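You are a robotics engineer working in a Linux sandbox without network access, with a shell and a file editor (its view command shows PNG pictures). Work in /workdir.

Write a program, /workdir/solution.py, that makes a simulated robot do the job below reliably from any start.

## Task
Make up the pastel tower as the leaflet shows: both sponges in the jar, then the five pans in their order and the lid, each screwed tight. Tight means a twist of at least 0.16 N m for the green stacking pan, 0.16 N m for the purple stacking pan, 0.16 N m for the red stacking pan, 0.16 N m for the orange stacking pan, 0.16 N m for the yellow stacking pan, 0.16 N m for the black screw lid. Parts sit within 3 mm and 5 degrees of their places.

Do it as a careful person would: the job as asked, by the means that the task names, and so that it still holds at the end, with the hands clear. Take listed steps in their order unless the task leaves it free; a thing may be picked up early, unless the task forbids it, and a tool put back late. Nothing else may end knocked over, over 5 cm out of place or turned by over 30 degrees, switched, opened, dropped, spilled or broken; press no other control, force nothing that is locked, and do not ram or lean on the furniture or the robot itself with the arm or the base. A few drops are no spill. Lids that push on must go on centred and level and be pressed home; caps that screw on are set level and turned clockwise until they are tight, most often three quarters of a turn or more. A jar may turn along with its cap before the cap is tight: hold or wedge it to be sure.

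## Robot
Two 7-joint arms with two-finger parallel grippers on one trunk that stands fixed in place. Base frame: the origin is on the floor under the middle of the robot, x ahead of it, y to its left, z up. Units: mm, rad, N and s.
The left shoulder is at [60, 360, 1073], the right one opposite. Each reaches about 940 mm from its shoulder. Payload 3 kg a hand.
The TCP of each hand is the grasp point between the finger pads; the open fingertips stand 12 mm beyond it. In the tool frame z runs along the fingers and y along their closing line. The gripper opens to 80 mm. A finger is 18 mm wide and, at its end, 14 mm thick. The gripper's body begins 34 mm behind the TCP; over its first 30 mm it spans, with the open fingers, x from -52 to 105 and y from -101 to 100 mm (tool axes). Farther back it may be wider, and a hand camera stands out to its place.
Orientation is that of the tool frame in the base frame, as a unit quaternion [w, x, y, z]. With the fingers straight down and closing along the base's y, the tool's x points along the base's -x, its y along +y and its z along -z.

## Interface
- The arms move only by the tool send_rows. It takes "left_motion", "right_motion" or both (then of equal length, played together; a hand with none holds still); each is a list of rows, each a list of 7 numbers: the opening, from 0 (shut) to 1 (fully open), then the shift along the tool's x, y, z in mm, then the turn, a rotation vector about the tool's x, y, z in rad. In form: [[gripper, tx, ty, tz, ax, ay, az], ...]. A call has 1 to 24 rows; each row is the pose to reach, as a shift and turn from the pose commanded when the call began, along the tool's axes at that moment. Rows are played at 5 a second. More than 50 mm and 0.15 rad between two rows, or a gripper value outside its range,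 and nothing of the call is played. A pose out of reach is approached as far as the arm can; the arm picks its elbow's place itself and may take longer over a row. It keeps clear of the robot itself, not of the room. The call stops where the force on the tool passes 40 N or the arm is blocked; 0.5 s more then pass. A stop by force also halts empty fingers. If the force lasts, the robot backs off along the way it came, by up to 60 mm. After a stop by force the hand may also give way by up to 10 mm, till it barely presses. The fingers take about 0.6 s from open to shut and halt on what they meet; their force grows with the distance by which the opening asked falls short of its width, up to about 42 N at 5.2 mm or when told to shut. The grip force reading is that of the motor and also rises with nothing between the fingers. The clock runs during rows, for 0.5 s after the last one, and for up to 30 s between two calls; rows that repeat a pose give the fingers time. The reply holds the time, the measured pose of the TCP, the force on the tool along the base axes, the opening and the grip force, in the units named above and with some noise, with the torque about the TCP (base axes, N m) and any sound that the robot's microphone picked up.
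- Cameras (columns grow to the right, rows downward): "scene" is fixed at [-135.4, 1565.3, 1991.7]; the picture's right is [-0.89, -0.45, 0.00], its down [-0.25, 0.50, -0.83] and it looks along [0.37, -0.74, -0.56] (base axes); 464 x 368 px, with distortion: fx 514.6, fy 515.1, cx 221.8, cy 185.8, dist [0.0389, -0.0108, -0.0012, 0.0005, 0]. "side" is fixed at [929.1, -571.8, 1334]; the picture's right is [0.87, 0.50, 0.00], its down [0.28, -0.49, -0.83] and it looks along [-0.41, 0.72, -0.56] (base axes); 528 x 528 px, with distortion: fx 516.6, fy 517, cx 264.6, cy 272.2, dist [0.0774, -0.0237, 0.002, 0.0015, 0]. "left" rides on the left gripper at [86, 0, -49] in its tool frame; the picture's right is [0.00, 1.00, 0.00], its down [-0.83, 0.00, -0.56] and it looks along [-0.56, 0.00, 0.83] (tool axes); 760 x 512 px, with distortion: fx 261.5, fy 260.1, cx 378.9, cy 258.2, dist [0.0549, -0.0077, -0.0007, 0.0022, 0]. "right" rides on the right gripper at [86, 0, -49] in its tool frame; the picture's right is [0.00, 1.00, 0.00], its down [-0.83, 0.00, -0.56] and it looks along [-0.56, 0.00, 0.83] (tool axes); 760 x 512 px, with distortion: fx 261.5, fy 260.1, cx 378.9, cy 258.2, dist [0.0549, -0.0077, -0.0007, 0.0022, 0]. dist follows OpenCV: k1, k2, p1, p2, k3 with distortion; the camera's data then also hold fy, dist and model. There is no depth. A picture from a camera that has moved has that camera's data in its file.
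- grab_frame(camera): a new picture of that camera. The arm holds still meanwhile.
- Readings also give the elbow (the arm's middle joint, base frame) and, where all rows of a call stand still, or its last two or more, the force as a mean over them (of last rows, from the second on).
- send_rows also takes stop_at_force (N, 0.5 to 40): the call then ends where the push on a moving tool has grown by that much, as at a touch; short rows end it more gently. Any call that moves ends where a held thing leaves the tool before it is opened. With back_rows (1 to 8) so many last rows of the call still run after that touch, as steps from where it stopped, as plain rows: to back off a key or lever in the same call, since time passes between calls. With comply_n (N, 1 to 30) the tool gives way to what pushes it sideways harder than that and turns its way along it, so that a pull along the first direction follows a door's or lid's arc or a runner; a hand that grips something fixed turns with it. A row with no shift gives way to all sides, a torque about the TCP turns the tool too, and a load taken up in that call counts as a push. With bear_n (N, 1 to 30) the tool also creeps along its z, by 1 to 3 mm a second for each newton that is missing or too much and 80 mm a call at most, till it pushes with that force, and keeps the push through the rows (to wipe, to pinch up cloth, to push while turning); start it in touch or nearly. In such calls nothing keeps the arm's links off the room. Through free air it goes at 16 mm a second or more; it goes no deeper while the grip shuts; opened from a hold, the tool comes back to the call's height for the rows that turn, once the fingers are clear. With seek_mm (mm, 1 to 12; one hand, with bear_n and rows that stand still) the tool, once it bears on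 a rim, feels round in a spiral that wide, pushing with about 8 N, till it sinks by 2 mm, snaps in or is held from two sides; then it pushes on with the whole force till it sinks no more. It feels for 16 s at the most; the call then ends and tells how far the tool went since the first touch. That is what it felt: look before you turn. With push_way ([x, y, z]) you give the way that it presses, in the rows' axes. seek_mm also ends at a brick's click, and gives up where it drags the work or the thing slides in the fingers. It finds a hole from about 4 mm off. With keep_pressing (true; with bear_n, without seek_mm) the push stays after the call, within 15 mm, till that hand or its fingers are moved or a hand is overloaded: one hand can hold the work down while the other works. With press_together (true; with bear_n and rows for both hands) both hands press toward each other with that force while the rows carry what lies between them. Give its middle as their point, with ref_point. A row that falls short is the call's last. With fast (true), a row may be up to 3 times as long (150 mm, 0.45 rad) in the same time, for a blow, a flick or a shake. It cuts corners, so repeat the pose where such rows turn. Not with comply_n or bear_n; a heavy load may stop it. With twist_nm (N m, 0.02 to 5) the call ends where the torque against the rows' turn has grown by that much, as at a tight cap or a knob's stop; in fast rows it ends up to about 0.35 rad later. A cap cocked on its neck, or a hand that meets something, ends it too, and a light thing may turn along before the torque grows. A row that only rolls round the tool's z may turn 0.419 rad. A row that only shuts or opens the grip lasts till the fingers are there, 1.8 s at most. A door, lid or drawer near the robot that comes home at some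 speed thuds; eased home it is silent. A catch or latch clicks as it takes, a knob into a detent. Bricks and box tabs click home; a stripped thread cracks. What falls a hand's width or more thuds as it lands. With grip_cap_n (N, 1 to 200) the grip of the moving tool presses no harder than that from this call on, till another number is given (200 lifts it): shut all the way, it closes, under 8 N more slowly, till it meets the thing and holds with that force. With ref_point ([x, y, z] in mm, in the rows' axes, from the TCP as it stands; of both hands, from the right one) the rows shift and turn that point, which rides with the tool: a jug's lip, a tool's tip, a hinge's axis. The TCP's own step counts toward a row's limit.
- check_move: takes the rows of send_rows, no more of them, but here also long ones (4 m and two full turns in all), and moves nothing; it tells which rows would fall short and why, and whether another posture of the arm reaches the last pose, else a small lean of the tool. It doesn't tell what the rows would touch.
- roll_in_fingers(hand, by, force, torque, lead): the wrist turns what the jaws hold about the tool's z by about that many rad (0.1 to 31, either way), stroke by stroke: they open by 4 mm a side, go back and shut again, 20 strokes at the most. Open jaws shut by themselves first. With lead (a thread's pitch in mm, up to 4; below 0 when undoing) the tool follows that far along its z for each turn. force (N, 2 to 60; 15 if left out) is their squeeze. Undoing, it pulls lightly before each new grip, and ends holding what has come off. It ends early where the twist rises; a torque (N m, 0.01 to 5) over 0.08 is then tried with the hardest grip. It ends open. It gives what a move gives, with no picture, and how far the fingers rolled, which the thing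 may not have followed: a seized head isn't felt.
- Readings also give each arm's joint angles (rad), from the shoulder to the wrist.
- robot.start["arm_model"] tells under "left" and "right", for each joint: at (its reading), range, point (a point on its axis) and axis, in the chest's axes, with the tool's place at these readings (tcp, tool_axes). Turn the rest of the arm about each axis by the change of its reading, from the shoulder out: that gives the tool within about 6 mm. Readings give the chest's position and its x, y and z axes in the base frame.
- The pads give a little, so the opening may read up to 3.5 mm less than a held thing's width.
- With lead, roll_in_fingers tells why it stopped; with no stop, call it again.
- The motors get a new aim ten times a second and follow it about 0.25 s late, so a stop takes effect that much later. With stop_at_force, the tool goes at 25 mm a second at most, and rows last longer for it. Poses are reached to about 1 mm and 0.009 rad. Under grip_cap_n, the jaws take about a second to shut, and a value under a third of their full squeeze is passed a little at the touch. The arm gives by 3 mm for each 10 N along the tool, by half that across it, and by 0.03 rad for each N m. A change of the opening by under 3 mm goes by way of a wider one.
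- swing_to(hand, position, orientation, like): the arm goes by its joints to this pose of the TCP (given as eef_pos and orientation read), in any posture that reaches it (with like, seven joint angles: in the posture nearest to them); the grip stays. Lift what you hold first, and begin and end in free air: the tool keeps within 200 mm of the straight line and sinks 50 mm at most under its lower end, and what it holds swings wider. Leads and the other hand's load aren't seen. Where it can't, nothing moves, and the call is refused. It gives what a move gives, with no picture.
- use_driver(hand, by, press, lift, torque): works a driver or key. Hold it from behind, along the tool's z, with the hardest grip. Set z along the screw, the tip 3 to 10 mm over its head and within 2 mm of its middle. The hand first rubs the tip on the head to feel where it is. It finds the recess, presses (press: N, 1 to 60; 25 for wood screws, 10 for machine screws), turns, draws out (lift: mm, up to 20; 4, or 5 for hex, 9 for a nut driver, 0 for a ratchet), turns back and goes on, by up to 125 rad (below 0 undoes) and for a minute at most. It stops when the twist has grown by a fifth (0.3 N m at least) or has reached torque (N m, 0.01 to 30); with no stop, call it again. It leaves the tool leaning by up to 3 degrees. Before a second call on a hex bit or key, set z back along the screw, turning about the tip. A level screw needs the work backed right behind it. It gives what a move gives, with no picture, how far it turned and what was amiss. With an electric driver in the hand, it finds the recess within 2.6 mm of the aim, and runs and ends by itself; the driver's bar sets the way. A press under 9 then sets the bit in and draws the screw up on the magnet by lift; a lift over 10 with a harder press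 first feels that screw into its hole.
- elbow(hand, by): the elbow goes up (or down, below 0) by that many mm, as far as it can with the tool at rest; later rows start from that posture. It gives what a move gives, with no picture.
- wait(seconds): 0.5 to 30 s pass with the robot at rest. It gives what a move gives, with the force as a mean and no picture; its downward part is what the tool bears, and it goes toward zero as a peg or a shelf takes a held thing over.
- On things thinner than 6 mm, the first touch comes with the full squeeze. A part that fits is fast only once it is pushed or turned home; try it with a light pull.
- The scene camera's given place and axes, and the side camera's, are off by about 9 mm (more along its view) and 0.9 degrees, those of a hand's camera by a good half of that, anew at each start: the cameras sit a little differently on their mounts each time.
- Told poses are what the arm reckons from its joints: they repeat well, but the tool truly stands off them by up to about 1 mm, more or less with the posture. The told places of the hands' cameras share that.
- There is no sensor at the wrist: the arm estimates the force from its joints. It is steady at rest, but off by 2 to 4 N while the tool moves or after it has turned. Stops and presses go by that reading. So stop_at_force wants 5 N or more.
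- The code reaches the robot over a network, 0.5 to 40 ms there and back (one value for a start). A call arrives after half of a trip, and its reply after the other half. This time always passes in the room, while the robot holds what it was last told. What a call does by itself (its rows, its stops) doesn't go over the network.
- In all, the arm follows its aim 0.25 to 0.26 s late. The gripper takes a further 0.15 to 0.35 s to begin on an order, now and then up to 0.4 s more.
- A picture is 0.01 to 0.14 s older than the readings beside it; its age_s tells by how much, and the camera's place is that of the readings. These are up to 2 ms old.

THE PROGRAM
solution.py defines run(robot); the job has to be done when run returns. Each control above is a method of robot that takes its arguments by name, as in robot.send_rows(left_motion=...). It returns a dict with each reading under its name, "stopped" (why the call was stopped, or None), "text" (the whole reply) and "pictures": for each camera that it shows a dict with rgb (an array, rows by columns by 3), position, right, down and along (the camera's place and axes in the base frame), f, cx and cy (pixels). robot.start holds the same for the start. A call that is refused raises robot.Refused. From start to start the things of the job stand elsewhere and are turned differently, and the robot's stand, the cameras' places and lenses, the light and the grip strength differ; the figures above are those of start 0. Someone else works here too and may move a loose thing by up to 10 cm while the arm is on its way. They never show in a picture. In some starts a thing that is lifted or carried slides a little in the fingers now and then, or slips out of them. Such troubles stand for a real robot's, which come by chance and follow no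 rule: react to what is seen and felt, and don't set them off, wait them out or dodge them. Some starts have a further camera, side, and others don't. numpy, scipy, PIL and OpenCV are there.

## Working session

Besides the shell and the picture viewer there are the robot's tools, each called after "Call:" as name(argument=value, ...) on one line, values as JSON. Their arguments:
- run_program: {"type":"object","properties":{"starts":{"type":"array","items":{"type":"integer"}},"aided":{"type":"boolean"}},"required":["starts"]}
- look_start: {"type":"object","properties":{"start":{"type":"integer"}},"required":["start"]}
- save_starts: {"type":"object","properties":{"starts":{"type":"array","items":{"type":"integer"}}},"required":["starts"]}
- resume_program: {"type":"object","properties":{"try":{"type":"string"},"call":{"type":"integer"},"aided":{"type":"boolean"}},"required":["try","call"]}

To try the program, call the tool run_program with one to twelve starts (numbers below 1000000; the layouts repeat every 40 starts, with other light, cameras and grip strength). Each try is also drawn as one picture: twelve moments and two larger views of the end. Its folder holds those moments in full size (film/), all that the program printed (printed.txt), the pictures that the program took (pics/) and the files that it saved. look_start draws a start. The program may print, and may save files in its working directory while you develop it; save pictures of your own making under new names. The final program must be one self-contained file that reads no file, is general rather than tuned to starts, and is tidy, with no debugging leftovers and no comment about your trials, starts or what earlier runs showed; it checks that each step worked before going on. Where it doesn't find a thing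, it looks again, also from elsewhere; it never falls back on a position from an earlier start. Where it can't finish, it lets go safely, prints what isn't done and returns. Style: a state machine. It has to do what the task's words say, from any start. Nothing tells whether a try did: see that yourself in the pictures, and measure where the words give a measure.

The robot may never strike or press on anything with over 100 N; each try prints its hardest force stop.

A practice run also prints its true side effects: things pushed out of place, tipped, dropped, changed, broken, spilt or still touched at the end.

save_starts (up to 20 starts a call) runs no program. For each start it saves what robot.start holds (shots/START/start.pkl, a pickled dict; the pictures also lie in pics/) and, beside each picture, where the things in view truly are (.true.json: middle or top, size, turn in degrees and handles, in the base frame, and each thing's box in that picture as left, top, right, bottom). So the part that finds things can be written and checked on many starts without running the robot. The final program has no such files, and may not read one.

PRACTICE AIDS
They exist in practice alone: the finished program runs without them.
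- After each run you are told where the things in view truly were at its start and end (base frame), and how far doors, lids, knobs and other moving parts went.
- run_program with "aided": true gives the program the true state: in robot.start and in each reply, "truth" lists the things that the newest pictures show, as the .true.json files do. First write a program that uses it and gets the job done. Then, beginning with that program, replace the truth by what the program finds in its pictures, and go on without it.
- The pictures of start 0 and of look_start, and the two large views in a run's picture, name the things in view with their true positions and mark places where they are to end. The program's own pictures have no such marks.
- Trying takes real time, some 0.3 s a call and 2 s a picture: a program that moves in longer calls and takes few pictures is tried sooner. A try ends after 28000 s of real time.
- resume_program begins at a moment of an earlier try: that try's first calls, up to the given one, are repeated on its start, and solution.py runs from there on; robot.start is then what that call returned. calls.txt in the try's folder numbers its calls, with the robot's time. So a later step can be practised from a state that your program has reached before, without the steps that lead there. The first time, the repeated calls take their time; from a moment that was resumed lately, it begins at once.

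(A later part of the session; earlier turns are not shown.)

```bash
cd /workdir && wc -l src/*.py dev/harness.py && cat src/a_head.py src/b_vision.py
```

```text
   93 src/a_head.py
  223 src/b_vision.py
  150 src/c_arm.py
   91 src/d_room.py
  515 src/e_job.py
   54 dev/harness.py
 1126 total
"""Makes up the pastel tower: two sponges in the jar, five pans and the lid screwed on tight.

Lengths are in mm, angles in rad, forces in N; places are in the robot's base frame.
"""
from dataclasses import dataclass
from functools import cached_property

import cv2
import numpy as np
from scipy import ndimage
from scipy.optimize import least_squares
from scipy.spatial.transform import Rotation

TABLE_Z = 740.0
AREA = np.array([[300.0, -560.0], [1080.0, 620.0]])  # the part of the room that is mapped
DOWN = np.diag([-1.0, 1.0, -1.0])                    # the tool's axes with the fingers straight down
TIP = 12.0                                           # from the TCP to the fingertips
FULL_OPENING = 80.0

JAR_FLOOR = 4.0
NECK = 5.7          # how deep a part covers the one under it
THREAD_PITCH = 2.4  # the thread runs for one turn
SEAT_PRESS = 7.0
DRIVE_PRESS = 31.0  # with this press the table holds the jar against about 0.25 N m


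class Setback(Exception):
    """A step did not work out; the job goes on from a fresh look."""



@dataclass(frozen=True)
class Circle:
    """A round edge on a part's top; sign is 1 where the picture is stronger inside it than outside.

    Where the edge is the outline of a wall, it lies lower by drop on the camera's side.
    """
    radius: float
    sign: int = 1
    drop: float = 0.0


@dataclass(frozen=True)
class Kind:
    """A round part: its size, its tint against the table's, its edges and their least contrast."""
    name: str
    radius: float
    height: float
    tint: tuple
    circles: tuple
    contrast: float


def pan(colour, tint):
    return Kind(f"{colour} pan", 28.0, 19.7, tint, (Circle(22.9),), 0.12)


JAR = Kind("jar", 28.0, 34.0, None, (Circle(21.2, -1), Circle(25.2)), 0.05)
SPONGE = Kind("sponge", 19.25, 14.0, (0.14, 0.21), (Circle(18.9, 1, 14.0),), 0.2)
LID = Kind("lid", 28.0, 13.0, None, (Circle(27.4, -1, 13.0),), 0.12)
PANS = (pan("green", (-0.46, 0.66)), pan("purple", (0.30, -0.63)), pan("red", (1.23, -0.13)),
        pan("orange", (0.47, 0.58)), pan("yellow", (0.15, 1.25)))
KINDS = (JAR, SPONGE, *PANS, LID)


def turn(vector):
    return Rotation.from_rotvec(vector).as_matrix()


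def attitude(yaw, tilt=0.0):
    """The tool's axes; a tilt above zero swings the fingertips towards the camera's side."""
    return turn([0, 0, yaw]) @ turn([0, tilt, 0]) @ DOWN


def at(xy, z):
    return np.array([xy[0], xy[1], z], float)


def gap(a, b):
    """Level distance between places."""
    return np.linalg.norm(np.asarray(a)[..., :2] - np.asarray(b)[..., :2], axis=-1)


def grid(low, high, step):
    """Level places from low to high, as an array of x by y by 2."""
    return np.stack(np.meshgrid(*[np.arange(a, b + step / 2, step) for a, b in zip(low, high)],
                                indexing="ij"), -1)


def lifted(xy, z):
    return np.concatenate([xy, np.full(xy.shape[:-1] + (1,), float(z))], -1)


# ---------------------------------------------------------------- seeing

class Camera:
    """What is learnt about a hand's camera: its mount's error and the table's colour in it."""

    def __init__(self):
        self.mount = np.zeros(6)
        self.table_colour = None
        self.tracks = []
        self.exact = False
        self.retried = False

    def calibrate(self, groups):
        """Sets the mount so that the sightings of each group, all of one resting part, agree."""
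        for group in (group for group in groups if len(group) > 1):
            self.tracks.append((np.array([s.view.told_eye for s in group]),
                                np.array([s.view.told_axes for s in group]),
                                np.array([(s.top - s.view.eye) @ s.view.axes for s in group]),
                                group[0].top[2]))

        def misfit(mount):
            errors = [mount / [5.0, 5.0, 10.0, 0.012, 0.012, 0.012]]
            for eyes, axes, sights, z in self.tracks:
                eyes = eyes + axes @ mount[:3]
                rays = np.einsum("nij,nj->ni", axes, sights @ turn(mount[3:]).T)
                places = (eyes + rays * ((z - eyes[:, 2]) / rays[:, 2])[:, None])[:, :2]
                doubt = 0.1 + (np.linalg.norm(sights, axis=1, keepdims=True) / 500) ** 2
                middle = np.sum(places / doubt ** 2, 0) / np.sum(1 / doubt ** 2)
                errors.append(((places - middle) / doubt).ravel())
            return np.concatenate(errors)

        self.mount = least_squares(misfit, self.mount, loss="soft_l1", x_scale=[1] * 3 + [0.003] * 3).x


@dataclass
class Sighting:
    """A part seen in a view: the middle of its top at the assumed height, by how much its radius
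    seemed too large there, and the share of its edges that were found."""
    kind: Kind
    view: "View"
    top: np.ndarray
    swell: float
    support: float

    @property
    def seeming_z(self):
        """The height at which the top would have its true size."""
        share = self.swell / (self.kind.circles[0].radius + self.swell)
        return self.top[2] + (self.view.eye[2] - self.top[2]) * share


class View:
    """A picture of a hand's camera, with the means to measure round parts in it."""

    def __init__(self, picture, camera, tcp, tool_axes, width):
        self.picture, self.camera = picture, camera
        self.told_eye = np.array(picture["position"], float)
        self.told_axes = np.column_stack([picture[key] for key in ("right", "down", "along")])
        self.rgb = cv2.GaussianBlur(picture["rgb"].astype(np.float32), (0, 0), 0.7)
        self.clear = np.ones(self.rgb.shape[:2], np.float32)
        margin = 1.5 if camera.mount.any() else 8.0
        for side in (-1, 1):
            finger = [(x * (9 + margin), side * (width / 2 + y), z)
                      for x in (-1, 1) for y, z in ((-margin, 12 + margin), (15 + margin, 12 + margin),
                                                    (-margin, -14), (10, -34), (32 + margin, -34))]
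            outline = self.project(tcp + np.array(finger) @ tool_axes.T)
            cv2.fillConvexPoly(self.clear, cv2.convexHull(outline.astype(np.int32)), 0)

    @property
    def eye(self):
        return self.told_eye + self.told_axes @ self.camera.mount[:3]

    @property
    def axes(self):
        return self.told_axes @ turn(self.camera.mount[3:])

    def project(self, points):
        local = (points - self.eye) @ self.axes
        x, y = np.moveaxis(local[..., :2] / np.maximum(local[..., 2:], 1e-3), -1, 0)
        k1, k2, p1, p2, k3 = self.picture["dist"]
        r2 = np.minimum(x * x + y * y, 4.5)
        scale = 1 + r2 * (k1 + r2 * (k2 + r2 * k3))
        u = self.picture["f"] * (x * scale + 2 * p1 * x * y + p2 * (r2 + 2 * x * x))
        v = self.picture["fy"] * (y * scale + 2 * p2 * x * y + p1 * (r2 + 2 * y * y))
        pixels = np.stack([u + self.picture["cx"], v + self.picture["cy"]], -1)
        return np.where(local[..., 2:] > 1, np.clip(pixels, -2000, 2000), -2000).astype(np.float32)

    def sample(self, image, points):
        """The image's values at a two-dimensional array of points, and which of them are in sight."""
        pixels = self.project(points)
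        return (cv2.remap(image, pixels, None, cv2.INTER_LINEAR),
                cv2.remap(self.clear, pixels, None, cv2.INTER_LINEAR) > 0.99)

    @cached_property
    def shades(self):
        """Each pixel's lightness, tint and nearest kind; lightness and tint are zero for the table."""
        level = np.log((self.rgb + 4) / (self.camera.table_colour + 4)).astype(np.float32)
        tint = -np.diff(level, axis=-1)
        return level.mean(-1), tint, nearest_tint(tint)

    def channel(self, kind):
        """The image in which this kind's edges stand out."""
        lightness, tint, _ = self.shades
        if kind.tint is None:
            return lightness
        if kind is SPONGE:
            return tint @ np.float32(kind.tint) / np.float32(np.dot(kind.tint, kind.tint))
        colour = np.exp(-np.cumsum([0, *kind.tint]))
        colour = (colour - colour.mean()) / colour.max()
        return self.rgb @ np.float32(colour / (colour @ colour) / self.camera.table_colour)

    def edge_points(self, kind, top, swells):
        """Points on a part's circles, their outward normals and their edges' signs."""
        angles = np.linspace(0, 2 * np.pi, 64, endpoint=False)
        normals = np.column_stack([np.cos(angles), np.sin(angles), 0 * angles])
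        rings = []
        for circle, swell in zip(kind.circles, swells):
            ring = top + (circle.radius + swell) * normals
            ring[np.sum(normals * (self.eye - ring), axis=1) > 0, 2] -= circle.drop
            rings.append(ring)
        signs = np.repeat([circle.sign for circle in kind.circles], len(angles))
        return np.concatenate(rings), np.tile(normals, (len(rings), 1)), signs

    def measure(self, kind, guess, leeway=5.0):
        """Fits the kind's circles to the picture's edges near the guessed middle of its top."""
        image = self.channel(kind)
        pixel = np.linalg.norm(guess - self.eye) / self.picture["f"]
        span = max(0.9, 1.3 * pixel)
        swells = np.zeros(len(kind.circles))
        points, normals, signs = self.edge_points(kind, guess, swells)
        shifts = lifted(grid([-leeway] * 2, [leeway] * 2, 1.0).reshape(-1, 1, 2), 0)
        inner, inner_seen = self.sample(image, points + shifts - span * normals)
        outer, outer_seen = self.sample(image, points + shifts + span * normals)
        steps = np.clip((inner - outer) * signs, -kind.contrast, 4 * kind.contrast)
        top = guess + shifts[np.argmax((steps * inner_seen * outer_seen).sum(1)), 0]
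        design = np.column_stack([normals[:, :2], np.repeat(np.eye(len(swells)), 64, axis=0)])
        for window, give in ((10, 1.0), (7, 0.6), (5, 0.4), (5, 0.4)):
            points = self.edge_points(kind, top, swells)[0]
            offsets = np.arange(-window - 4, window + 5) * span / 4
            profile, seen = self.sample(image, points[:, None] + offsets[:, None] * normals[:, None])
            steps = (profile[:, :-8] - profile[:, 8:]) * signs[:, None]
            peak = steps.max(1)
            weights = np.maximum(steps - 0.8 * peak[:, None], 0) + 1e-9
            found = weights @ offsets[4:-4] / weights.sum(1)
            usable = seen.all(1) & (peak > kind.contrast)
            change, tolerance = np.zeros(design.shape[1]), max(give, 0.6 * pixel)
            for _ in range(5):
                weight = usable / (1 + ((found - design @ change) / tolerance) ** 2) ** 2
                change = np.linalg.solve(design.T * weight @ design + 0.05 * np.eye(len(change)),
                                         design.T * weight @ found)
            top, swells = top + at(change, 0), swells + change[2:]
        agreeing = usable & (np.abs(found - design @ change) < 1.5 * tolerance)
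        support = agreeing.sum() / max(seen.all(1).sum(), 0.7 * len(points))
        plausible = np.abs(swells).max() < 2.5 and self.looks_like(kind, top)
        return Sighting(kind, self, top, swells.mean(), support if plausible else 0.0)

    def ring_shade(self, top, radii):
        """The lightness of a level ring and the kind whose tint it has; None for grey."""
        angles = np.linspace(0, 2 * np.pi, 32, endpoint=False)
        points = top + np.array([[[r * np.cos(a), r * np.sin(a), 0] for a in angles] for r in radii])
        (lightness, _), (tint, seen) = (self.sample(image, points) for image in self.shades[:2])
        if not seen.any():
            return 0.0, None
        return np.median(lightness[seen]), TINTED[nearest_tint(np.median(tint[seen], 0))]

    def looks_like(self, kind, top):
        """Whether the top at this place has the kind's colours."""
        lightness, tinted = self.ring_shade(top, (6, 12, 15))
        if kind is JAR:
            rim, rim_tinted = self.ring_shade(top, (22.5, 23.5))
            return tinted in (None, SPONGE) and rim_tinted is None and rim > -0.4 and lightness > -1.1
        if kind is LID:
            lightness, tinted = self.ring_shade(top, (18, 21, 24))
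            return tinted is None and lightness < -0.25
        return tinted is kind

    def search(self, kind, low, high, z):
        """All sightings of a kind with its top near the height z, within a level box, best first."""
        step = 2.0
        points = lifted(grid(np.subtract(low, 40), np.add(high, 40), step), z)
        lightness, _, nearest = self.shades
        if kind.tint is None:
            image = lightness if kind is JAR else -lightness
        else:
            image = (nearest == TINTED.index(kind)).astype(np.float32)
        plan, seen = self.sample(image, points)
        around = grid([-40] * 2, [40] * 2, step)
        radii = gap(around, [0, 0])
        quarters = [around @ way >= 0.7 * radii for way in ([1, 0], [0, 1], [-1, 0], [0, -1])]

        def ring_mean(inner, outer, part=True):
            ring = ((radii >= inner) & (radii <= outer) & part).astype(np.float32)
            weight = cv2.filter2D(seen.astype(np.float32), -1, ring)
            return cv2.filter2D(plan * seen, -1, ring) / np.maximum(weight, 0.3 * ring.sum())

        if kind is JAR:
            score = np.min([ring_mean(21.5, 25, q) - ring_mean(14, 19, q) for q in quarters], 0)
        else:
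            beyond = [ring_mean(kind.radius + 5, kind.radius + 11, q) for q in quarters]
            score = ring_mean(kind.radius - 16, kind.radius - 4) - np.sort(beyond, 0)[-2:].mean(0)
        score[~seen] = 0
        sightings = []
        for _ in range(12 if kind.tint is None else 5):
            peak = np.unravel_index(np.argmax(score), score.shape)
            if score[peak] < (0.03 if kind is JAR else 0.1):
                break
            score[gap(points, points[peak]) < 30] = 0
            sighting = self.measure(kind, points[peak], 6.0)
            place = sighting.top[:2]
            if sighting.support > 0.65 and np.all((place > low) & (place < high)):
                sightings.append(sighting)
        return sorted(sightings, key=lambda sighting: -sighting.support)


TINTED = (None, SPONGE, *PANS)


def nearest_tint(tint):
    """Index in TINTED of the kind whose tint is nearest; 0 is grey."""
    tints = np.array([(0, 0)] + [kind.tint for kind in TINTED[1:]], np.float32)
    return np.argmin(np.sum((tint[..., None, :] - tints) ** 2, -1), -1)
```

```bash
cd /workdir && cat src/c_arm.py src/d_room.py
```

```text
# ---------------------------------------------------------------- moving

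class Arm:
    """One arm, led by poses of position, yaw and tilt; the yaw counts on past half a turn."""

    def __init__(self, robot, name):
        self.robot, self.name = robot, name
        self.side = 1 if name == "left" else -1
        self.shoulder = np.array([60.0, 360.0 * self.side, 1073.0])
        self.reading = robot.start
        self.camera = Camera()
        self.opening = FULL_OPENING
        self.tilt = 0.0

    def read(self, key):
        return np.array(self.reading[f"{self.name}_{key}"], float)

    @property
    def position(self):
        return self.read("eef_pos")

    @property
    def axes(self):
        return Rotation.from_quat(np.roll(self.read("orientation"), -1)).as_matrix()

    @property
    def width(self):
        return float(self.read("gripper_width"))

    @property
    def yaw(self):
        closing_line = self.axes[:, 1]
        yaw = np.arctan2(-closing_line[0], closing_line[1])
        rough = self.bearing(self.position) + self.side * self.read("joint angles")[6]
        return yaw + 2 * np.pi * np.round((rough - yaw) / (2 * np.pi))

    @property
    def push(self):
        """The upward force on the tool, as a mean where the last call gave one."""
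        return self.read("mean force" if f"{self.name}_mean force" in self.reading else "ft_force")[2]

    def bearing(self, place):
        return np.arctan2(place[1] - self.shoulder[1], place[0] - self.shoulder[0])

    def yaw_range(self, place):
        """The least and greatest yaw that the last joint allows over a place."""
        return np.sort(self.bearing(place) + self.side * np.array([-3.4, 1.85]))

    def spare_reach(self, position, yaw=0.0, tilt=0.0):
        """How far the arm is from being stretched out at a pose."""
        fingers = attitude(yaw, tilt)[:, 2]
        to_shoulder = self.shoulder - (position - 207.0 * fingers)
        along = to_shoulder @ fingers
        across = np.sqrt(np.sum(to_shoulder ** 2, -1) - along ** 2)
        return 719.0 - np.hypot(along, across - 88.0)

    def send(self, rows, **options):
        """Plays rows of shift and turn with the present opening. Gives why they were stopped, if so."""
        motion = [[self.opening / FULL_OPENING, *map(float, row)] for row in rows]
        try:
            self.reading = self.robot.send_rows(**{f"{self.name}_motion": motion}, **options)
        except self.robot.Refused as refusal:
            raise Setback(f"a move was refused: {refusal}") from refusal
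        if "out of reach" in self.reading["text"] and not self.reading["stopped"]:
            raise Setback(f"the {self.name} hand fell short of its pose")
        return self.reading["stopped"]

    def play(self, rows, **options):
        """Plays rows that must run to their end."""
        stopped = self.send(rows, **options)
        if stopped:
            raise Setback(stopped)

    def follow(self, poses, step=45.0, hold=0):
        """Goes through free air by way of poses; a repeated pose keeps a corner from being cut."""
        start, start_axes = self.position, self.axes
        lean = Rotation.from_matrix(turn([0, 0, -self.yaw]) @ start_axes @ DOWN).as_rotvec()
        path = [np.array([*start, self.yaw, *lean])]
        for position, yaw, tilt in poses:
            change = np.array([*position, yaw, 0, tilt, 0]) - path[-1]
            count = max(np.linalg.norm(change[:3]) / step, np.linalg.norm(change[3:]) / 0.135, 1)
            path.extend(np.linspace(path[-1], path[-1] + change, int(np.ceil(count)) + 1)[1:])
        path = [(p[:3], turn([0, 0, p[3]]) @ turn(p[4:]) @ DOWN) for p in path[1:] + path[-1:] * hold]
        self.tilt = poses[-1][2]
        for first in range(0, len(path), 22):
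            piece = path[first:first + 22]
            self.play([[*start_axes.T @ (position - start),
                        *Rotation.from_matrix(start_axes.T @ axes).as_rotvec()]
                       for position, axes in piece])
            start, start_axes = piece[-1]

    def move(self, position, yaw=None, tilt=None, step=45.0, hold=0):
        self.follow([(position, self.yaw if yaw is None else yaw, self.tilt if tilt is None else tilt)],
                    step, hold)

    def settle(self, position, yaw=None):
        """Comes to rest exactly at a position nearby."""
        yaw = self.yaw if yaw is None else yaw
        for _ in range(3):
            self.move(position, yaw, step=20.0, hold=2)
            if gap(self.position, position) < 0.3 and abs(self.position[2] - position[2]) < 1.0:
                break

    def rise(self, height):
        self.move(self.position + [0, 0, height], step=25.0)

    def feel_down(self, z, force=6.0, step=1.5, hold=0):
        """Sinks towards a height. Tells whether the tool met something on the way."""
        way = self.axes.T @ [0, 0, z - self.position[2]]
        count = int(np.clip(np.ceil(np.linalg.norm(way) / step), 1, 20))
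        shares = [*np.arange(1, count + 1) / count, *[1.0] * hold]
        return bool(self.send([[*way * share, 0, 0, 0] for share in shares], stop_at_force=force))

    def press(self, force, unloaded):
        """Bears down with a force, and draws the tool in by as much as the load bends the arm out."""
        inward = (self.shoulder - self.position)[:2] / gap(self.shoulder, self.position)
        for _ in range(5):
            missing = force - (self.push - unloaded)
            if abs(missing) < 1.5:
                break
            depth = np.clip(0.36 * missing, -4.0, 9.0)
            way = self.axes.T @ (depth * at(0.2 * inward, -1))
            self.play([[*way * share, 0, 0, 0] for share in (0.4, 0.8, 1, 1, 1, 1, 1)])

    def twist(self, angle, pitch=0.0):
        """Turns clockwise about the fingers' axis and sinks by the pitch for each turn."""
        for part in np.full(int(np.ceil(angle / 2.8)), angle / np.ceil(angle / 2.8)):
            angles = np.linspace(0, part, int(np.ceil(part / 0.135)) + 1)[1:]
            self.play([[0, 0, pitch * a / (2 * np.pi), 0, 0, a] for a in angles])

    def grip(self, opening, force=200.0):
        self.opening = opening
        self.play([[0] * 6] * 2, grip_cap_n=force)

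    def look(self):
        picture = self.robot.grab_frame(camera=self.name)["pictures"][self.name]
        return View(picture, self.camera, self.position, self.axes, self.width)


def hand_points(opening):
    """Points on the underside of the hand in its own axes: the fingers, and all the rest."""
    fingers = [(x, side * (opening / 2 + y), z) for x in (-9, 0, 9) for side in (-1, 1)
               for y, z in ((0, TIP), (14, TIP), (16, -8), (26, -34))]
    slabs = (([-30, -101], [30, 101], 20.2, -34), ([-52, -28], [-38, 28], 14, -34),
             ([49, -21], [105, 21], 14, -34), ([-52, -28], [-38, 28], 14, -90),
             ([91, -21], [105, 21], 14, -70), ([-55, -55], [55, 55], 55, -130))
    body = [lifted(grid(low, high, step).reshape(-1, 2), z) for low, high, step, z in slabs]
    return np.array(fingers, float), np.concatenate(body)


# ---------------------------------------------------------------- the table and what is on it

@dataclass(eq=False)
class Part:
    """A thing of the job: a loose part, or the tower, whose kind is that of its top."""
    kind: Kind
    place: np.ndarray
    foot_z: float = TABLE_Z

    @property
    def top(self):
        return at(self.place, self.foot_z + self.kind.height)

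    def distance(self, points, swell=0.0):
        """Signed distance of points from the upright cylinder that the part fills."""
        out, above = gap(points, self.place) - self.kind.radius - swell, points[..., 2] - self.top[2]
        return np.hypot(np.maximum(out, 0), np.maximum(above, 0)) + np.minimum(np.maximum(out, above), 0)


class Table:
    """Where the table is bare, and how far any point is from the other things that stand on it."""
    STEP = 4.0
    LEVELS = 76
    CLUTTER_HEIGHT = 66.0
    BOARD_SLOPE = 2.6

    def __init__(self, views, parts):
        places = grid(*AREA, self.STEP)
        shades = []
        for view in views:
            (lightness, _), (tint, seen) = (view.sample(image, lifted(places, TABLE_Z + 1))
                                            for image in view.shades[:2])
            shades.append(np.ma.array(np.dstack([lightness, tint]), mask=np.dstack([~seen] * 3)))
        shade = np.ma.median(np.ma.stack(shades), axis=0).filled(1.0)
        lightness, colourful = shade[..., 0], np.linalg.norm(shade[..., 1:], axis=-1)
        near_part = np.min([gap(places, part.place) - part.kind.radius - 0.7 * part.kind.height
                            for part in parts], 0)
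        edges = ndimage.gaussian_gradient_magnitude(lightness, 0.8) > 0.045
        plain = (lightness + 2 * colourful < 0.3) & (lightness > -0.55) & (colourful < 0.065) & ~edges
        regions, _ = ndimage.label(ndimage.binary_opening(plain | (near_part < 2), iterations=2))
        bare = regions == np.argmax(np.bincount(regions[near_part < 30])[1:]) + 1
        specks, count = ndimage.label(~bare)
        bare |= np.isin(specks, np.flatnonzero(np.bincount(specks.ravel(), minlength=count) < 45))
        self.margin = ndimage.distance_transform_edt(np.pad(bare, 1), self.STEP)[1:-1, 1:-1]

        front, right = (np.argmax(bare.sum(axis) > 15) + 4 for axis in (1, 0))
        things = ~bare
        things[:front], things[:, :right] = False, False
        things = ndimage.binary_opening(things, iterations=2)
        pale = ndimage.binary_opening(things & (colourful < 0.08) & (lightness > 0.05), iterations=3)
        boards = np.zeros(pale.shape, np.uint8)
        for outline in cv2.findContours(np.uint8(pale), cv2.RETR_EXTERNAL, cv2.CHAIN_APPROX_SIMPLE)[0]:
            if cv2.contourArea(outline) > 400:
                cv2.fillConvexPoly(boards, cv2.convexHull(outline), 1)
        boards = np.maximum.accumulate(ndimage.binary_dilation(boards, iterations=6), axis=0) & things
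        heights = np.where(boards, np.cumsum(boards, axis=0) * self.STEP * self.BOARD_SLOPE,
                           things * self.CLUTTER_HEIGHT)
        solid = np.arange(self.LEVELS) * self.STEP < heights[..., None]
        self.heights = heights
        self.room = (ndimage.distance_transform_edt(~solid, self.STEP)
                     - ndimage.distance_transform_edt(solid, self.STEP)).astype(np.float32)

    def look_up(self, values, points):
        cells = (points - at(AREA[0], TABLE_Z)[:values.ndim]) / self.STEP
        return ndimage.map_coordinates(values, np.moveaxis(cells, -1, 0), order=1, mode="nearest")

    def bare_around(self, places):
        """The radius of bare table, parts aside, round each place."""
        return self.look_up(self.margin, places)

    def distance(self, points):
        return self.look_up(self.room, points)


def gather(views, kind, z, low=AREA[0], high=AREA[1], spread=22.0):
    """Sightings of a kind in several views, grouped by place, the surest group first."""
    groups = []
    for sighting in (s for view in views for s in view.search(kind, low, high, z)):
        group = next((g for g in groups if gap(g[0].top, sighting.top) < spread), None)
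        if group is None:
            groups.append([sighting])
        elif group[-1].view is not sighting.view:
            group.append(sighting)
    return sorted(groups, key=lambda group: -sum(s.support ** 4 for s in group))


def middle_of(group):
    weights = [np.linalg.norm(s.top - s.view.eye) ** -4.0 for s in group]
    return np.average([s.top[:2] for s in group], 0, weights)
```

```bash
cd /workdir && cat src/e_job.py
```

```text
# ---------------------------------------------------------------- the job

@dataclass
class Grasp:
    """A way to take a part, and the room that the hand has there."""
    arm: Arm
    part: Part
    yaw: float
    tilt: float
    room: float

    @property
    def opening(self):
        return 2 * self.part.kind.radius + 14

    @property
    def position(self):
        """The TCP's place, with the lowest corner of the fingertips a little above the part's foot."""
        spare = {SPONGE: 7.0, JAR: 10.0}.get(self.part.kind, 3.0)
        if self.tilt:
            spare = 3.0
        corner = TIP * np.cos(self.tilt) + 9 * abs(np.sin(self.tilt))
        return at(self.part.place, self.part.foot_z + spare + corner)


class Job:
    """The state machine. Each state does one step, checks it and names the next state."""

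    ORDER = (SPONGE, SPONGE, *PANS, LID)
    # Poses for looking over the table, for the left hand: x, y, z, yaw, tilt and opening.
    LOOKOUTS = ((520, 240, 1090, 0.0, 0.35, 0), (640, 200, 1090, 0.5, 0.5, 80),
                (540, 20, 1060, -0.5, 0.3, 80), (500, 330, 1040, -0.2, 0.25, 80))
    PARTS_AREA = (np.array([330.0, -520.0]), np.array([980.0, 520.0]))
    MAX_STATES = 260
    MAX_SETBACKS = 22

    def __init__(self, robot):
        self.arms = [Arm(robot, name) for name in ("left", "right")]
        self.arm = None         # the arm at work; the other one is parked
        self.table = None
        self.tower = None
        self.loose = []
        self.done = 0           # how many parts of ORDER are in place, and tight if they screw on
        self.to_tighten = False
        self.tower_sited = False
        self.grasp = None
        self.in_hand = None     # the top of the held part in the tool's axes, as the camera saw it
        self.squeeze = 200.0

    def run(self):
        state, setbacks = self.survey, 0
        for _ in range(self.MAX_STATES):
            try:
                state = state()
            except Setback as setback:
                print(f"Setback in {state.__name__}: {setback}")
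                setbacks += 1
                state = self.recover if setbacks < self.MAX_SETBACKS else None
            if state is None:
                break
        self.finish()

    # -------- planning

    @property
    def wanted(self):
        return self.ORDER[self.done]

    def room_at(self, points, but=(), berth=0.0):
        """The least distance of each set of points from the things on the table."""
        distance = self.table.distance(points)
        for part in (part for part in [self.tower, *self.loose] if part not in but):
            distance = np.minimum(distance, part.distance(points, berth * (part is self.tower)))
        return distance.min(-1)

    def hand_room(self, positions, yaw, tilt, opening, but=(), berth=0.0, load=None):
        """The room round the hand, and round what it carries, at each of some positions."""
        fingers, body = (points @ attitude(yaw, tilt).T for points in hand_points(opening))
        points = np.concatenate([fingers, body] if load is None else [fingers, body, load])
        positions = np.asarray(positions)
        return np.minimum(self.room_at(positions[..., None, :] + points, but, berth),
                          positions[..., 2] + body[:, 2].min() - TABLE_Z)

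    def plan_grasp(self, part, but=()):
        """The grasp with room enough that is the most upright and the handiest for screwing."""
        ranked = []
        for arm in self.arms:
            least, most = arm.yaw_range(part.place)
            handy = max(self.seat_yaws(arm)[0], 0.0) if part.kind in (*PANS, LID) else 0.0
            for yaw in np.arange(least, most, 0.15):
                for tilt in (0.0, -0.2, 0.2, 0.4, 0.52, 0.62):
                    grasp = Grasp(arm, part, yaw, tilt, 0.0)
                    spare = arm.spare_reach(grasp.position, yaw, tilt)
                    if spare < 5 or arm.side * part.place[1] < -220:
                        continue
                    grasp.room = self.hand_room(grasp.position, yaw, tilt, grasp.opening, (part, *but))
                    ranked.append((min(grasp.room, 14) + 0.1 * min(spare, 30) - 0.6 * abs(yaw - handy)
                                   - (13 + 10 * abs(tilt) if tilt else 0)
                                   + 0.01 * min(arm.side * part.place[1], 0), grasp))
        if not ranked:
            raise Setback(f"the {part.kind.name} is out of reach")
        return max(ranked, key=lambda pair: pair[0])[1]

    def seat_yaws(self, arm):
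        """The yaws over the tower from which the wrist can screw on by half a turn."""
        least, most = arm.yaw_range(self.tower.place)
        return least + 3.2, most

    def site_fitness(self, places):
        """By how much each place is fit for the tower: both hands can turn freely over it."""
        angles = np.linspace(0, 2 * np.pi, 16, endpoint=False)
        circle = np.column_stack([np.cos(angles), np.sin(angles), 0 * angles])
        foot = lifted(places, TABLE_Z)[..., None, :]
        return np.min([self.table.distance(foot + 115 * circle + [0, 0, 78]).min(-1),
                       self.table.bare_around(places) - 50,
                       *[arm.spare_reach(lifted(places, TABLE_Z + 45)) - 15 for arm in self.arms],
                       190 - np.abs(places[..., 1]),
                       *[gap(places, part.place) - part.kind.radius - 40 for part in self.loose]], 0)

    def plan_site(self):
        """The fit place that is farthest from the parts that are taken once the tower is tall."""
        places = np.vstack([self.tower.place, grid(*AREA, 10.0).reshape(-1, 2)])
        late = [gap(places, part.place) for part in self.loose if part.kind is not SPONGE]
        apart = np.min([np.full(len(places), 150.0), *late], 0)
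        fitness = self.site_fitness(places)
        merit = apart + 5 * np.minimum(fitness - 8, 0) + np.minimum(fitness, 25)
        merit += 0.1 * np.minimum(self.table.bare_around(places), 130) - 0.03 * gap(places, places[0])
        merit[0] += 12
        return places[np.argmax(merit)]

    def plan_spot(self, part):
        """Where to put the held part down so that it can be taken with an upright hand."""
        arm, grasp = self.arm, self.grasp
        places = grid(*AREA, 15.0).reshape(-1, 2)
        places = places[(self.table.bare_around(places) > 50) & (arm.side * places[:, 1] > -120)
                        & (arm.spare_reach(lifted(places, TABLE_Z + 15)) > 25)]
        positions = lifted(places, grasp.position[2] - part.foot_z + TABLE_Z)
        room = self.hand_room(positions, arm.yaw, arm.tilt, grasp.opening, (part,))
        apart = np.min([gap(places, other.place) - (60 if other is self.tower else 0)
                        for other in [self.tower, *self.loose] if other is not part], 0)
        merit = 3 * np.minimum(room, 12) + np.minimum(apart, 95) - 0.05 * gap(places, arm.position)
        merit += 0.5 * np.minimum(self.table.bare_around(places), 90)
        merit -= 100 * (arm.spare_reach(positions, arm.yaw, arm.tilt) < 10)
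        return places[np.argmax(merit)]

    # -------- moving about

    def use(self, arm):
        """Parks the other arm, if it is out, and takes this one."""
        if self.arm not in (None, arm):
            self.park(self.arm)
        self.arm = arm

    def park(self, arm):
        up = at(arm.position, max(arm.position[2], TABLE_Z + 190))
        arm.follow([(up, arm.yaw, arm.tilt), (np.array([390.0, 450.0 * arm.side, 1030.0]), 0.0, 0.0)])

    def go_over(self, position, yaw, tilt=0.0, opening=FULL_OPENING):
        """Takes the empty hand to a pose, over all that stands on the table."""
        arm = self.arm
        if gap(arm.position, position) < 12 and abs(yaw - arm.yaw) + abs(tilt - arm.tilt) < 0.2:
            arm.opening = opening
            return arm.move(position, yaw, tilt, hold=2)
        high = max(self.tower.top[2] + 32, TABLE_Z + 95) + 25 * abs(max(tilt, arm.tilt, key=abs))
        if arm.position[2] < high - 3:
            arm.move(at(arm.position, high))
        arm.opening = opening
        above = (at(position, max(high, position[2])), yaw, tilt)
        arm.follow([above] if position[2] >= high else [above, above, (position, yaw, tilt)], hold=2)

    def carry(self, position, yaw):
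        """Carries the held part to a position, no higher than the things on the way call for."""
        arm, part = self.arm, self.grasp.part
        start, start_yaw = arm.position, arm.yaw
        angles = np.linspace(0, 2 * np.pi, 12, endpoint=False)
        underside = lifted(part.kind.radius * np.column_stack([np.cos(angles), np.sin(angles)]),
                           (TABLE_Z if part is self.tower else part.foot_z) - self.grasp.position[2])
        heights = np.arange(max(start[2], TABLE_Z - underside[0, 2] + 10), TABLE_Z + 230, 6.0)
        shares = np.linspace(0, 1, 2 + int(max(gap(start, position) / 20, abs(yaw - start_yaw) / 0.2)))
        way = [(start + share * (position - start), start_yaw + share * (yaw - start_yaw))
               for share in shares]
        needed = []
        for place, turned in way:
            room = self.hand_room([at(place, z) for z in heights], turned, arm.tilt, arm.width,
                                  (part,), 15.0, underside)
            needed.append(heights[np.argmax(room >= min(9.0, room.max() - 1))])
        cruise = np.maximum.accumulate(np.append(needed[1:], needed[-1]).clip(needed[0]))
        poses = [(at(place, z), turned, arm.tilt) for (place, turned), z in zip(way, cruise)]
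        last = [(position, yaw, arm.tilt)]
        arm.follow(poses[:1] * 2 + poses[1:] + poses[-1:] * int(position[2] < cruise[-1]) + last,
                   step=30.0, hold=2)
        self.check_hold()

    def check_hold(self):
        if abs(self.arm.width - 2 * self.grasp.part.kind.radius + 1) > 5:
            raise Setback(f"the {self.grasp.part.kind.name} is not in the hand")

    def let_go(self, height=45.0):
        self.arm.grip(min(self.arm.width + 12, FULL_OPENING), self.squeeze)
        self.grasp = None
        self.arm.rise(height)

    def put_down(self, place):
        """Sets the held part, or the tower, on the table."""
        arm, part = self.arm, self.grasp.part
        drop = 0.0 if part is self.tower else part.foot_z - TABLE_Z
        z = self.grasp.position[2] - drop
        least, most = arm.yaw_range(place)
        self.carry(at(place, z + 9), np.clip(arm.yaw, least, most))
        arm.feel_down(z - 2.5)
        part.place, part.foot_z = arm.position[:2], part.foot_z - drop
        self.let_go()

    # -------- looking about

    def lookouts(self, arm):
        """Pictures of the table from above."""
        self.use(arm)
        if arm.position[2] < TABLE_Z + 190:
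            arm.move(at(arm.position, TABLE_Z + 190))
        views = []
        for x, y, z, yaw, tilt, arm.opening in self.LOOKOUTS:
            arm.move(np.array([x, arm.side * y, z], float), arm.side * yaw, tilt, hold=3)
            views.append(arm.look())
        return views

    def groups_of(self, views, kind, spread=22.0):
        """The sightings of each loose part of a kind."""
        count = 1 if kind is JAR else self.ORDER[self.done + self.to_tighten:].count(kind)
        groups = gather(views, kind, TABLE_Z + kind.height, *self.PARTS_AREA, spread) if count else []
        if self.done:
            groups = [group for group in groups if gap(middle_of(group), self.tower.place) > 35]
        if self.table:
            groups = [group for group in groups if self.table.bare_around(middle_of(group)[None])[0] > 4]
        return groups[:count]

    def find_near(self, view, part, reach=125.0):
        """The part's sighting at its known place, or else the best one within reach of it."""
        sighting = view.measure(part.kind, part.top, 7.0)
        if sighting.support > 0.65:
            return sighting
        others = [other for other in [self.tower, *self.loose] if other is not part]
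        found = view.search(part.kind, part.place - reach, part.place + reach, part.top[2])
        return next((s for s in found if all(gap(s.top, other.place) > 30 for other in others)), None)

    def refresh(self, view):
        """Takes the places of the neighbouring parts from a near view."""
        for part in self.loose:
            if np.linalg.norm(part.top - view.eye) < 260:
                sighting = view.measure(part.kind, part.top, 7.0)
                if sighting.support > 0.8:
                    part.place = sighting.top[:2]

    # -------- states

    def survey(self):
        """Finds the parts, the table and the rough mounts of the cameras."""
        for arm in self.arms:
            self.park(arm)
        self.arm, views = None, []
        for arm in self.arms:
            own = self.lookouts(arm)
            samples = [view.sample(view.rgb, lifted(grid([560, -220], [800, 220], 8.0), TABLE_Z))
                       for view in own]
            arm.camera.table_colour = np.median(np.vstack([rgb[seen] for rgb, seen in samples]), 0)
            arm.camera.calibrate([group for kind in KINDS for group in self.groups_of(own, kind, 40.0)])
            views += own
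        parts = [Part(kind, middle_of(group)) for kind in KINDS for group in self.groups_of(views, kind)]
        if not parts or parts[0].kind is not JAR:
            raise Setback("the jar is not to be seen")
        self.tower, self.loose, self.table = parts[0], parts[1:], Table(views, parts)
        return self.calibrate

    def calibrate(self):
        """Looks at a pan from close by and from three sides, to learn each camera's mount exactly."""
        for arm in (arm for arm in self.arms[::-1] if not arm.camera.exact):
            self.use(arm)
            target = max([part for part in self.loose if part.kind in PANS] or [self.tower],
                         key=lambda part: min(self.table.bare_around(part.place[None])[0], 130)
                         + 2 * min(arm.spare_reach(part.top) - 30, 0)
                         + min(arm.side * part.place[1] + 60, 0))
            place = target.place + np.clip(arm.shoulder[:2] - target.place, -1, 1) * max(
                15 - arm.spare_reach(target.top), 0)
            views = []
            for swing, height in ((-1.5, 62), (0.0, 100), (1.5, 62)):
                self.go_over(at(place, target.top[2] + height), arm.bearing(place) + swing)
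                views.append(arm.look())
            groups = []
            for part in [self.tower, *self.loose]:
                groups += gather([view for view in views if np.linalg.norm(part.top - view.eye) < 330],
                                 part.kind, part.top[2], part.place - 110, part.place + 110, 15.0)[:1]
            groups = [[s for s in group if s.support > 0.85] for group in groups]
            if not any(len(group) == 3 for group in groups) and not arm.camera.retried:
                arm.camera.retried = True
                return self.search
            arm.camera.calibrate(groups)
            arm.camera.exact = True
        return self.choose

    def choose(self):
        """Decides what is to be taken next, and how."""
        if self.done == len(self.ORDER):
            return None
        if self.to_tighten:
            return self.tighten
        if not self.tower_sited or self.site_fitness(self.tower.place[None])[0] < -12:
            self.tower_sited = True
            if gap(self.plan_site(), self.tower.place) > 1:
                self.tower_sited, self.grasp = False, self.plan_grasp(self.tower)
                return self.pick
        grasps = [self.plan_grasp(part) for part in self.loose if part.kind is self.wanted]
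        if not grasps:
            raise Setback(f"the {self.wanted.name} is not to be seen")
        self.grasp = max(grasps, key=lambda grasp: grasp.room - 10 * abs(grasp.tilt))
        if self.grasp.room < 4 and self.plan_grasp(self.grasp.part, (self.tower,)).room > self.grasp.room + 1:
            if gap(self.plan_site(), self.tower.place) > 1:
                self.grasp = self.plan_grasp(self.tower)
        return self.pick

    def pick(self):
        """Looks at the part from just above, takes it and notes how it sits in the fingers."""
        grasp, part = self.grasp, self.grasp.part
        self.use(grasp.arm)
        arm, planned_place = self.arm, part.place
        self.go_over(grasp.position + [0, 0, 48], grasp.yaw, grasp.tilt)
        view = arm.look()
        sighting = self.find_near(view, part)
        if sighting is None:
            raise Setback(f"the {part.kind.name} is not where it was")
        self.refresh(view)
        part.place = sighting.top[:2]
        if gap(part.place, planned_place) > 7:
            return self.choose
        arm.opening = grasp.opening
        arm.settle(at(part.place, part.top[2] + TIP + 8), grasp.yaw)
        if arm.feel_down(grasp.position[2], force=9.0, step=4.0, hold=2):
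            raise Setback(f"the fingers met something beside the {part.kind.name}")
        self.squeeze = 10.0 if part.kind is SPONGE else 200.0
        arm.grip(0.0, self.squeeze)
        self.check_hold()
        if part is self.tower:
            return self.move_tower
        if grasp.tilt:
            return self.put_aside
        self.grasp_z = arm.position[2] - part.foot_z
        self.offset = arm.axes[:, 0] @ (part.top - arm.position)
        self.in_hand = self.held_top(arm.look(), arm.axes.T @ (part.top - arm.position) * [1, 0, 1])
        return self.bring

    def held_top(self, view, expected):
        """Where the held part's top seems to be in the tool's axes; None if it is not seen there."""
        arm = self.arm
        sighting = view.measure(self.grasp.part.kind, arm.position + arm.axes @ expected, 4.0)
        if sighting.support < 0.45:
            return None
        return arm.axes.T @ (sighting.top - arm.position), sighting.swell

    def move_tower(self):
        self.put_down(self.plan_site())
        self.tower_sited = True
        return self.choose

    def put_aside(self):
        self.put_down(self.plan_spot(self.grasp.part))
        return self.choose

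    def bring(self):
        """Carries the part over the tower and lines it up with the tower's top."""
        arm, tower = self.arm, self.tower
        kind = self.grasp.part.kind
        yaw = np.clip(arm.yaw, *(arm.yaw_range(tower.place) if kind is SPONGE else self.seat_yaws(arm)))
        self.carry(at(tower.place, tower.top[2] + self.grasp_z + 52), yaw)
        view = arm.look()
        sighting = self.find_near(view, tower)
        if sighting is None:
            raise Setback("the tower is not where it was")
        moved, tower.place = gap(sighting.top, tower.place), sighting.top[:2]
        if self.in_hand:
            now = self.held_top(view, self.in_hand[0])
            if now is None or gap(now[0], self.in_hand[0]) > 1.0 or abs(now[1] - self.in_hand[1]) > 0.5:
                print(f"The {kind.name} has slid in the fingers; it is taken afresh.")
                return self.put_aside
        if moved > 8:
            return self.bring if self.site_fitness(tower.place[None])[0] >= -12 else self.put_aside
        arm.settle(at(tower.place, tower.top[2] + self.grasp_z + 4) - self.offset * arm.axes[:, 0], yaw)
        return self.drop_sponge if kind is SPONGE else self.seat

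    def drop_sponge(self):
        """Lowers the sponge into the jar's mouth and lets it go there."""
        if self.arm.feel_down(self.tower.top[2] + TIP + 2, hold=1):
            raise Setback("the sponge met the jar's rim")
        self.loose.remove(self.grasp.part)
        self.let_go()
        return self.count_sponges

    def count_sponges(self):
        """Feels with shut fingers how high the jar is filled."""
        arm = self.arm
        self.centre_on_tower(arm.yaw, 0.0)
        arm.settle(self.tower.top + [0, 0, TIP + 10])
        expected = TABLE_Z + JAR_FLOOR + (self.done + 1) * SPONGE.height + TIP
        touched = arm.feel_down(expected - 5)
        excess = arm.position[2] - expected
        arm.move(self.tower.top + [0, 0, 60], step=20.0)
        if not touched or abs(excess) > 3:
            raise Setback("the sponge does not lie flat in the jar")
        self.done += 1
        return self.choose

    def centre_on_tower(self, yaw, opening):
        """Finds the tower's top exactly from above it, with the empty hand."""
        for _ in range(3):
            self.go_over(self.tower.top + [0, 0, 56], yaw, opening=opening)
            sighting = self.find_near(self.arm.look(), self.tower)
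            if sighting is None:
                break
            moved, self.tower.place = gap(sighting.top, self.tower.place), sighting.top[:2]
            if moved < 12:
                return
        raise Setback("the tower is not where it was")

    def seat(self):
        """Sets the part on the neck and checks by its height that it does not ride on the rim."""
        arm = self.arm
        expected = self.tower.top[2] - NECK + THREAD_PITCH + self.grasp_z
        self.unloaded = arm.push
        touched = arm.feel_down(expected - 4)
        excess = arm.position[2] - expected
        if not touched or abs(excess) > 2.0:
            arm.rise(15)
            return self.bring
        return self.screw

    def screw(self):
        """Runs the part down its thread as far as the wrist turns."""
        arm, part = self.arm, self.grasp.part
        arm.press(SEAT_PRESS, self.unloaded)
        start = arm.position
        self.turned = arm.yaw - arm.yaw_range(self.tower.place)[0]
        arm.twist(self.turned, THREAD_PITCH)
        self.loose.remove(part)
        self.tower = Part(part.kind, arm.position[:2], self.tower.top[2] - NECK)
        self.to_tighten = True
        self.let_go()
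        return self.tighten

    def tighten(self):
        """Presses on the top with the fingertips and turns on until the whole tower turns along.

        The press makes the table hold the jar, so the twist that then passes through each joint
        is the table's holding torque.
        """
        arm, tower = self.arm, self.tower
        least, most = arm.yaw_range(tower.place)
        stroke = min(2 * np.pi - self.turned + 1.8, most - least - 0.1)
        self.centre_on_tower(least + stroke, 40.0)
        arm.settle(tower.top + [0, 0, TIP + 6])
        unloaded = arm.push
        if not arm.feel_down(tower.top[2] + TIP - 5):
            raise Setback("the fingertips did not meet the tower")
        for _ in range(4):
            arm.press(DRIVE_PRESS, unloaded)
            arm.twist(stroke / 4)
        arm.play([[0, 0, -5.0 * k, 0, 0, 0] for k in range(1, 7)])
        tower.place = arm.position[:2]
        self.centre_on_tower(arm.yaw, 40.0)
        self.done, self.to_tighten = self.done + 1, False
        return self.choose

    def recover(self):
        """Frees the hand, and then looks for everything again."""
        arm = self.arm
        if arm is None or self.table is None:
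            return self.survey
        arm.play([[0] * 6] * 2)
        if self.grasp and self.grasp.arm is arm and arm.opening == 0 and arm.width > 30:
            part = self.grasp.part
            arm.rise(10)
            self.put_down(self.plan_site() if part is self.tower else self.plan_spot(part))
        else:
            arm.rise(30)
        self.grasp = None
        return self.search

    def search(self):
        """Looks over the table, with one hand and if need be with the other, for all that is left."""
        views = []
        for arm in sorted(self.arms, key=lambda arm: arm is not self.arm):
            views += self.lookouts(arm)
            towers = gather(views, self.tower.kind, self.tower.top[2], *self.PARTS_AREA)
            if towers:
                self.tower.place = middle_of(towers[0])
            self.loose = [Part(kind, middle_of(group))
                          for kind in KINDS[1:] for group in self.groups_of(views, kind)]
            if towers and len(self.loose) == len(self.ORDER) - self.done - self.to_tighten:
                break
        if not towers:
            raise Setback("the tower is not to be seen")
        return self.calibrate

    def finish(self):
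        """Leaves the hands empty and clear, and says what is left undone."""
        if self.arm:
            try:
                if self.arm.opening == 0 and self.arm.width > 30:
                    self.recover()
                self.park(self.arm)
            except Setback as setback:
                print(f"The hand could not be parked: {setback}")
        left = [kind.name for kind in self.ORDER[self.done:]]
        print(f"Not done: {', '.join(left)}." if left else "The tower is made up.")


def run(robot):
    Job(robot).run()
```

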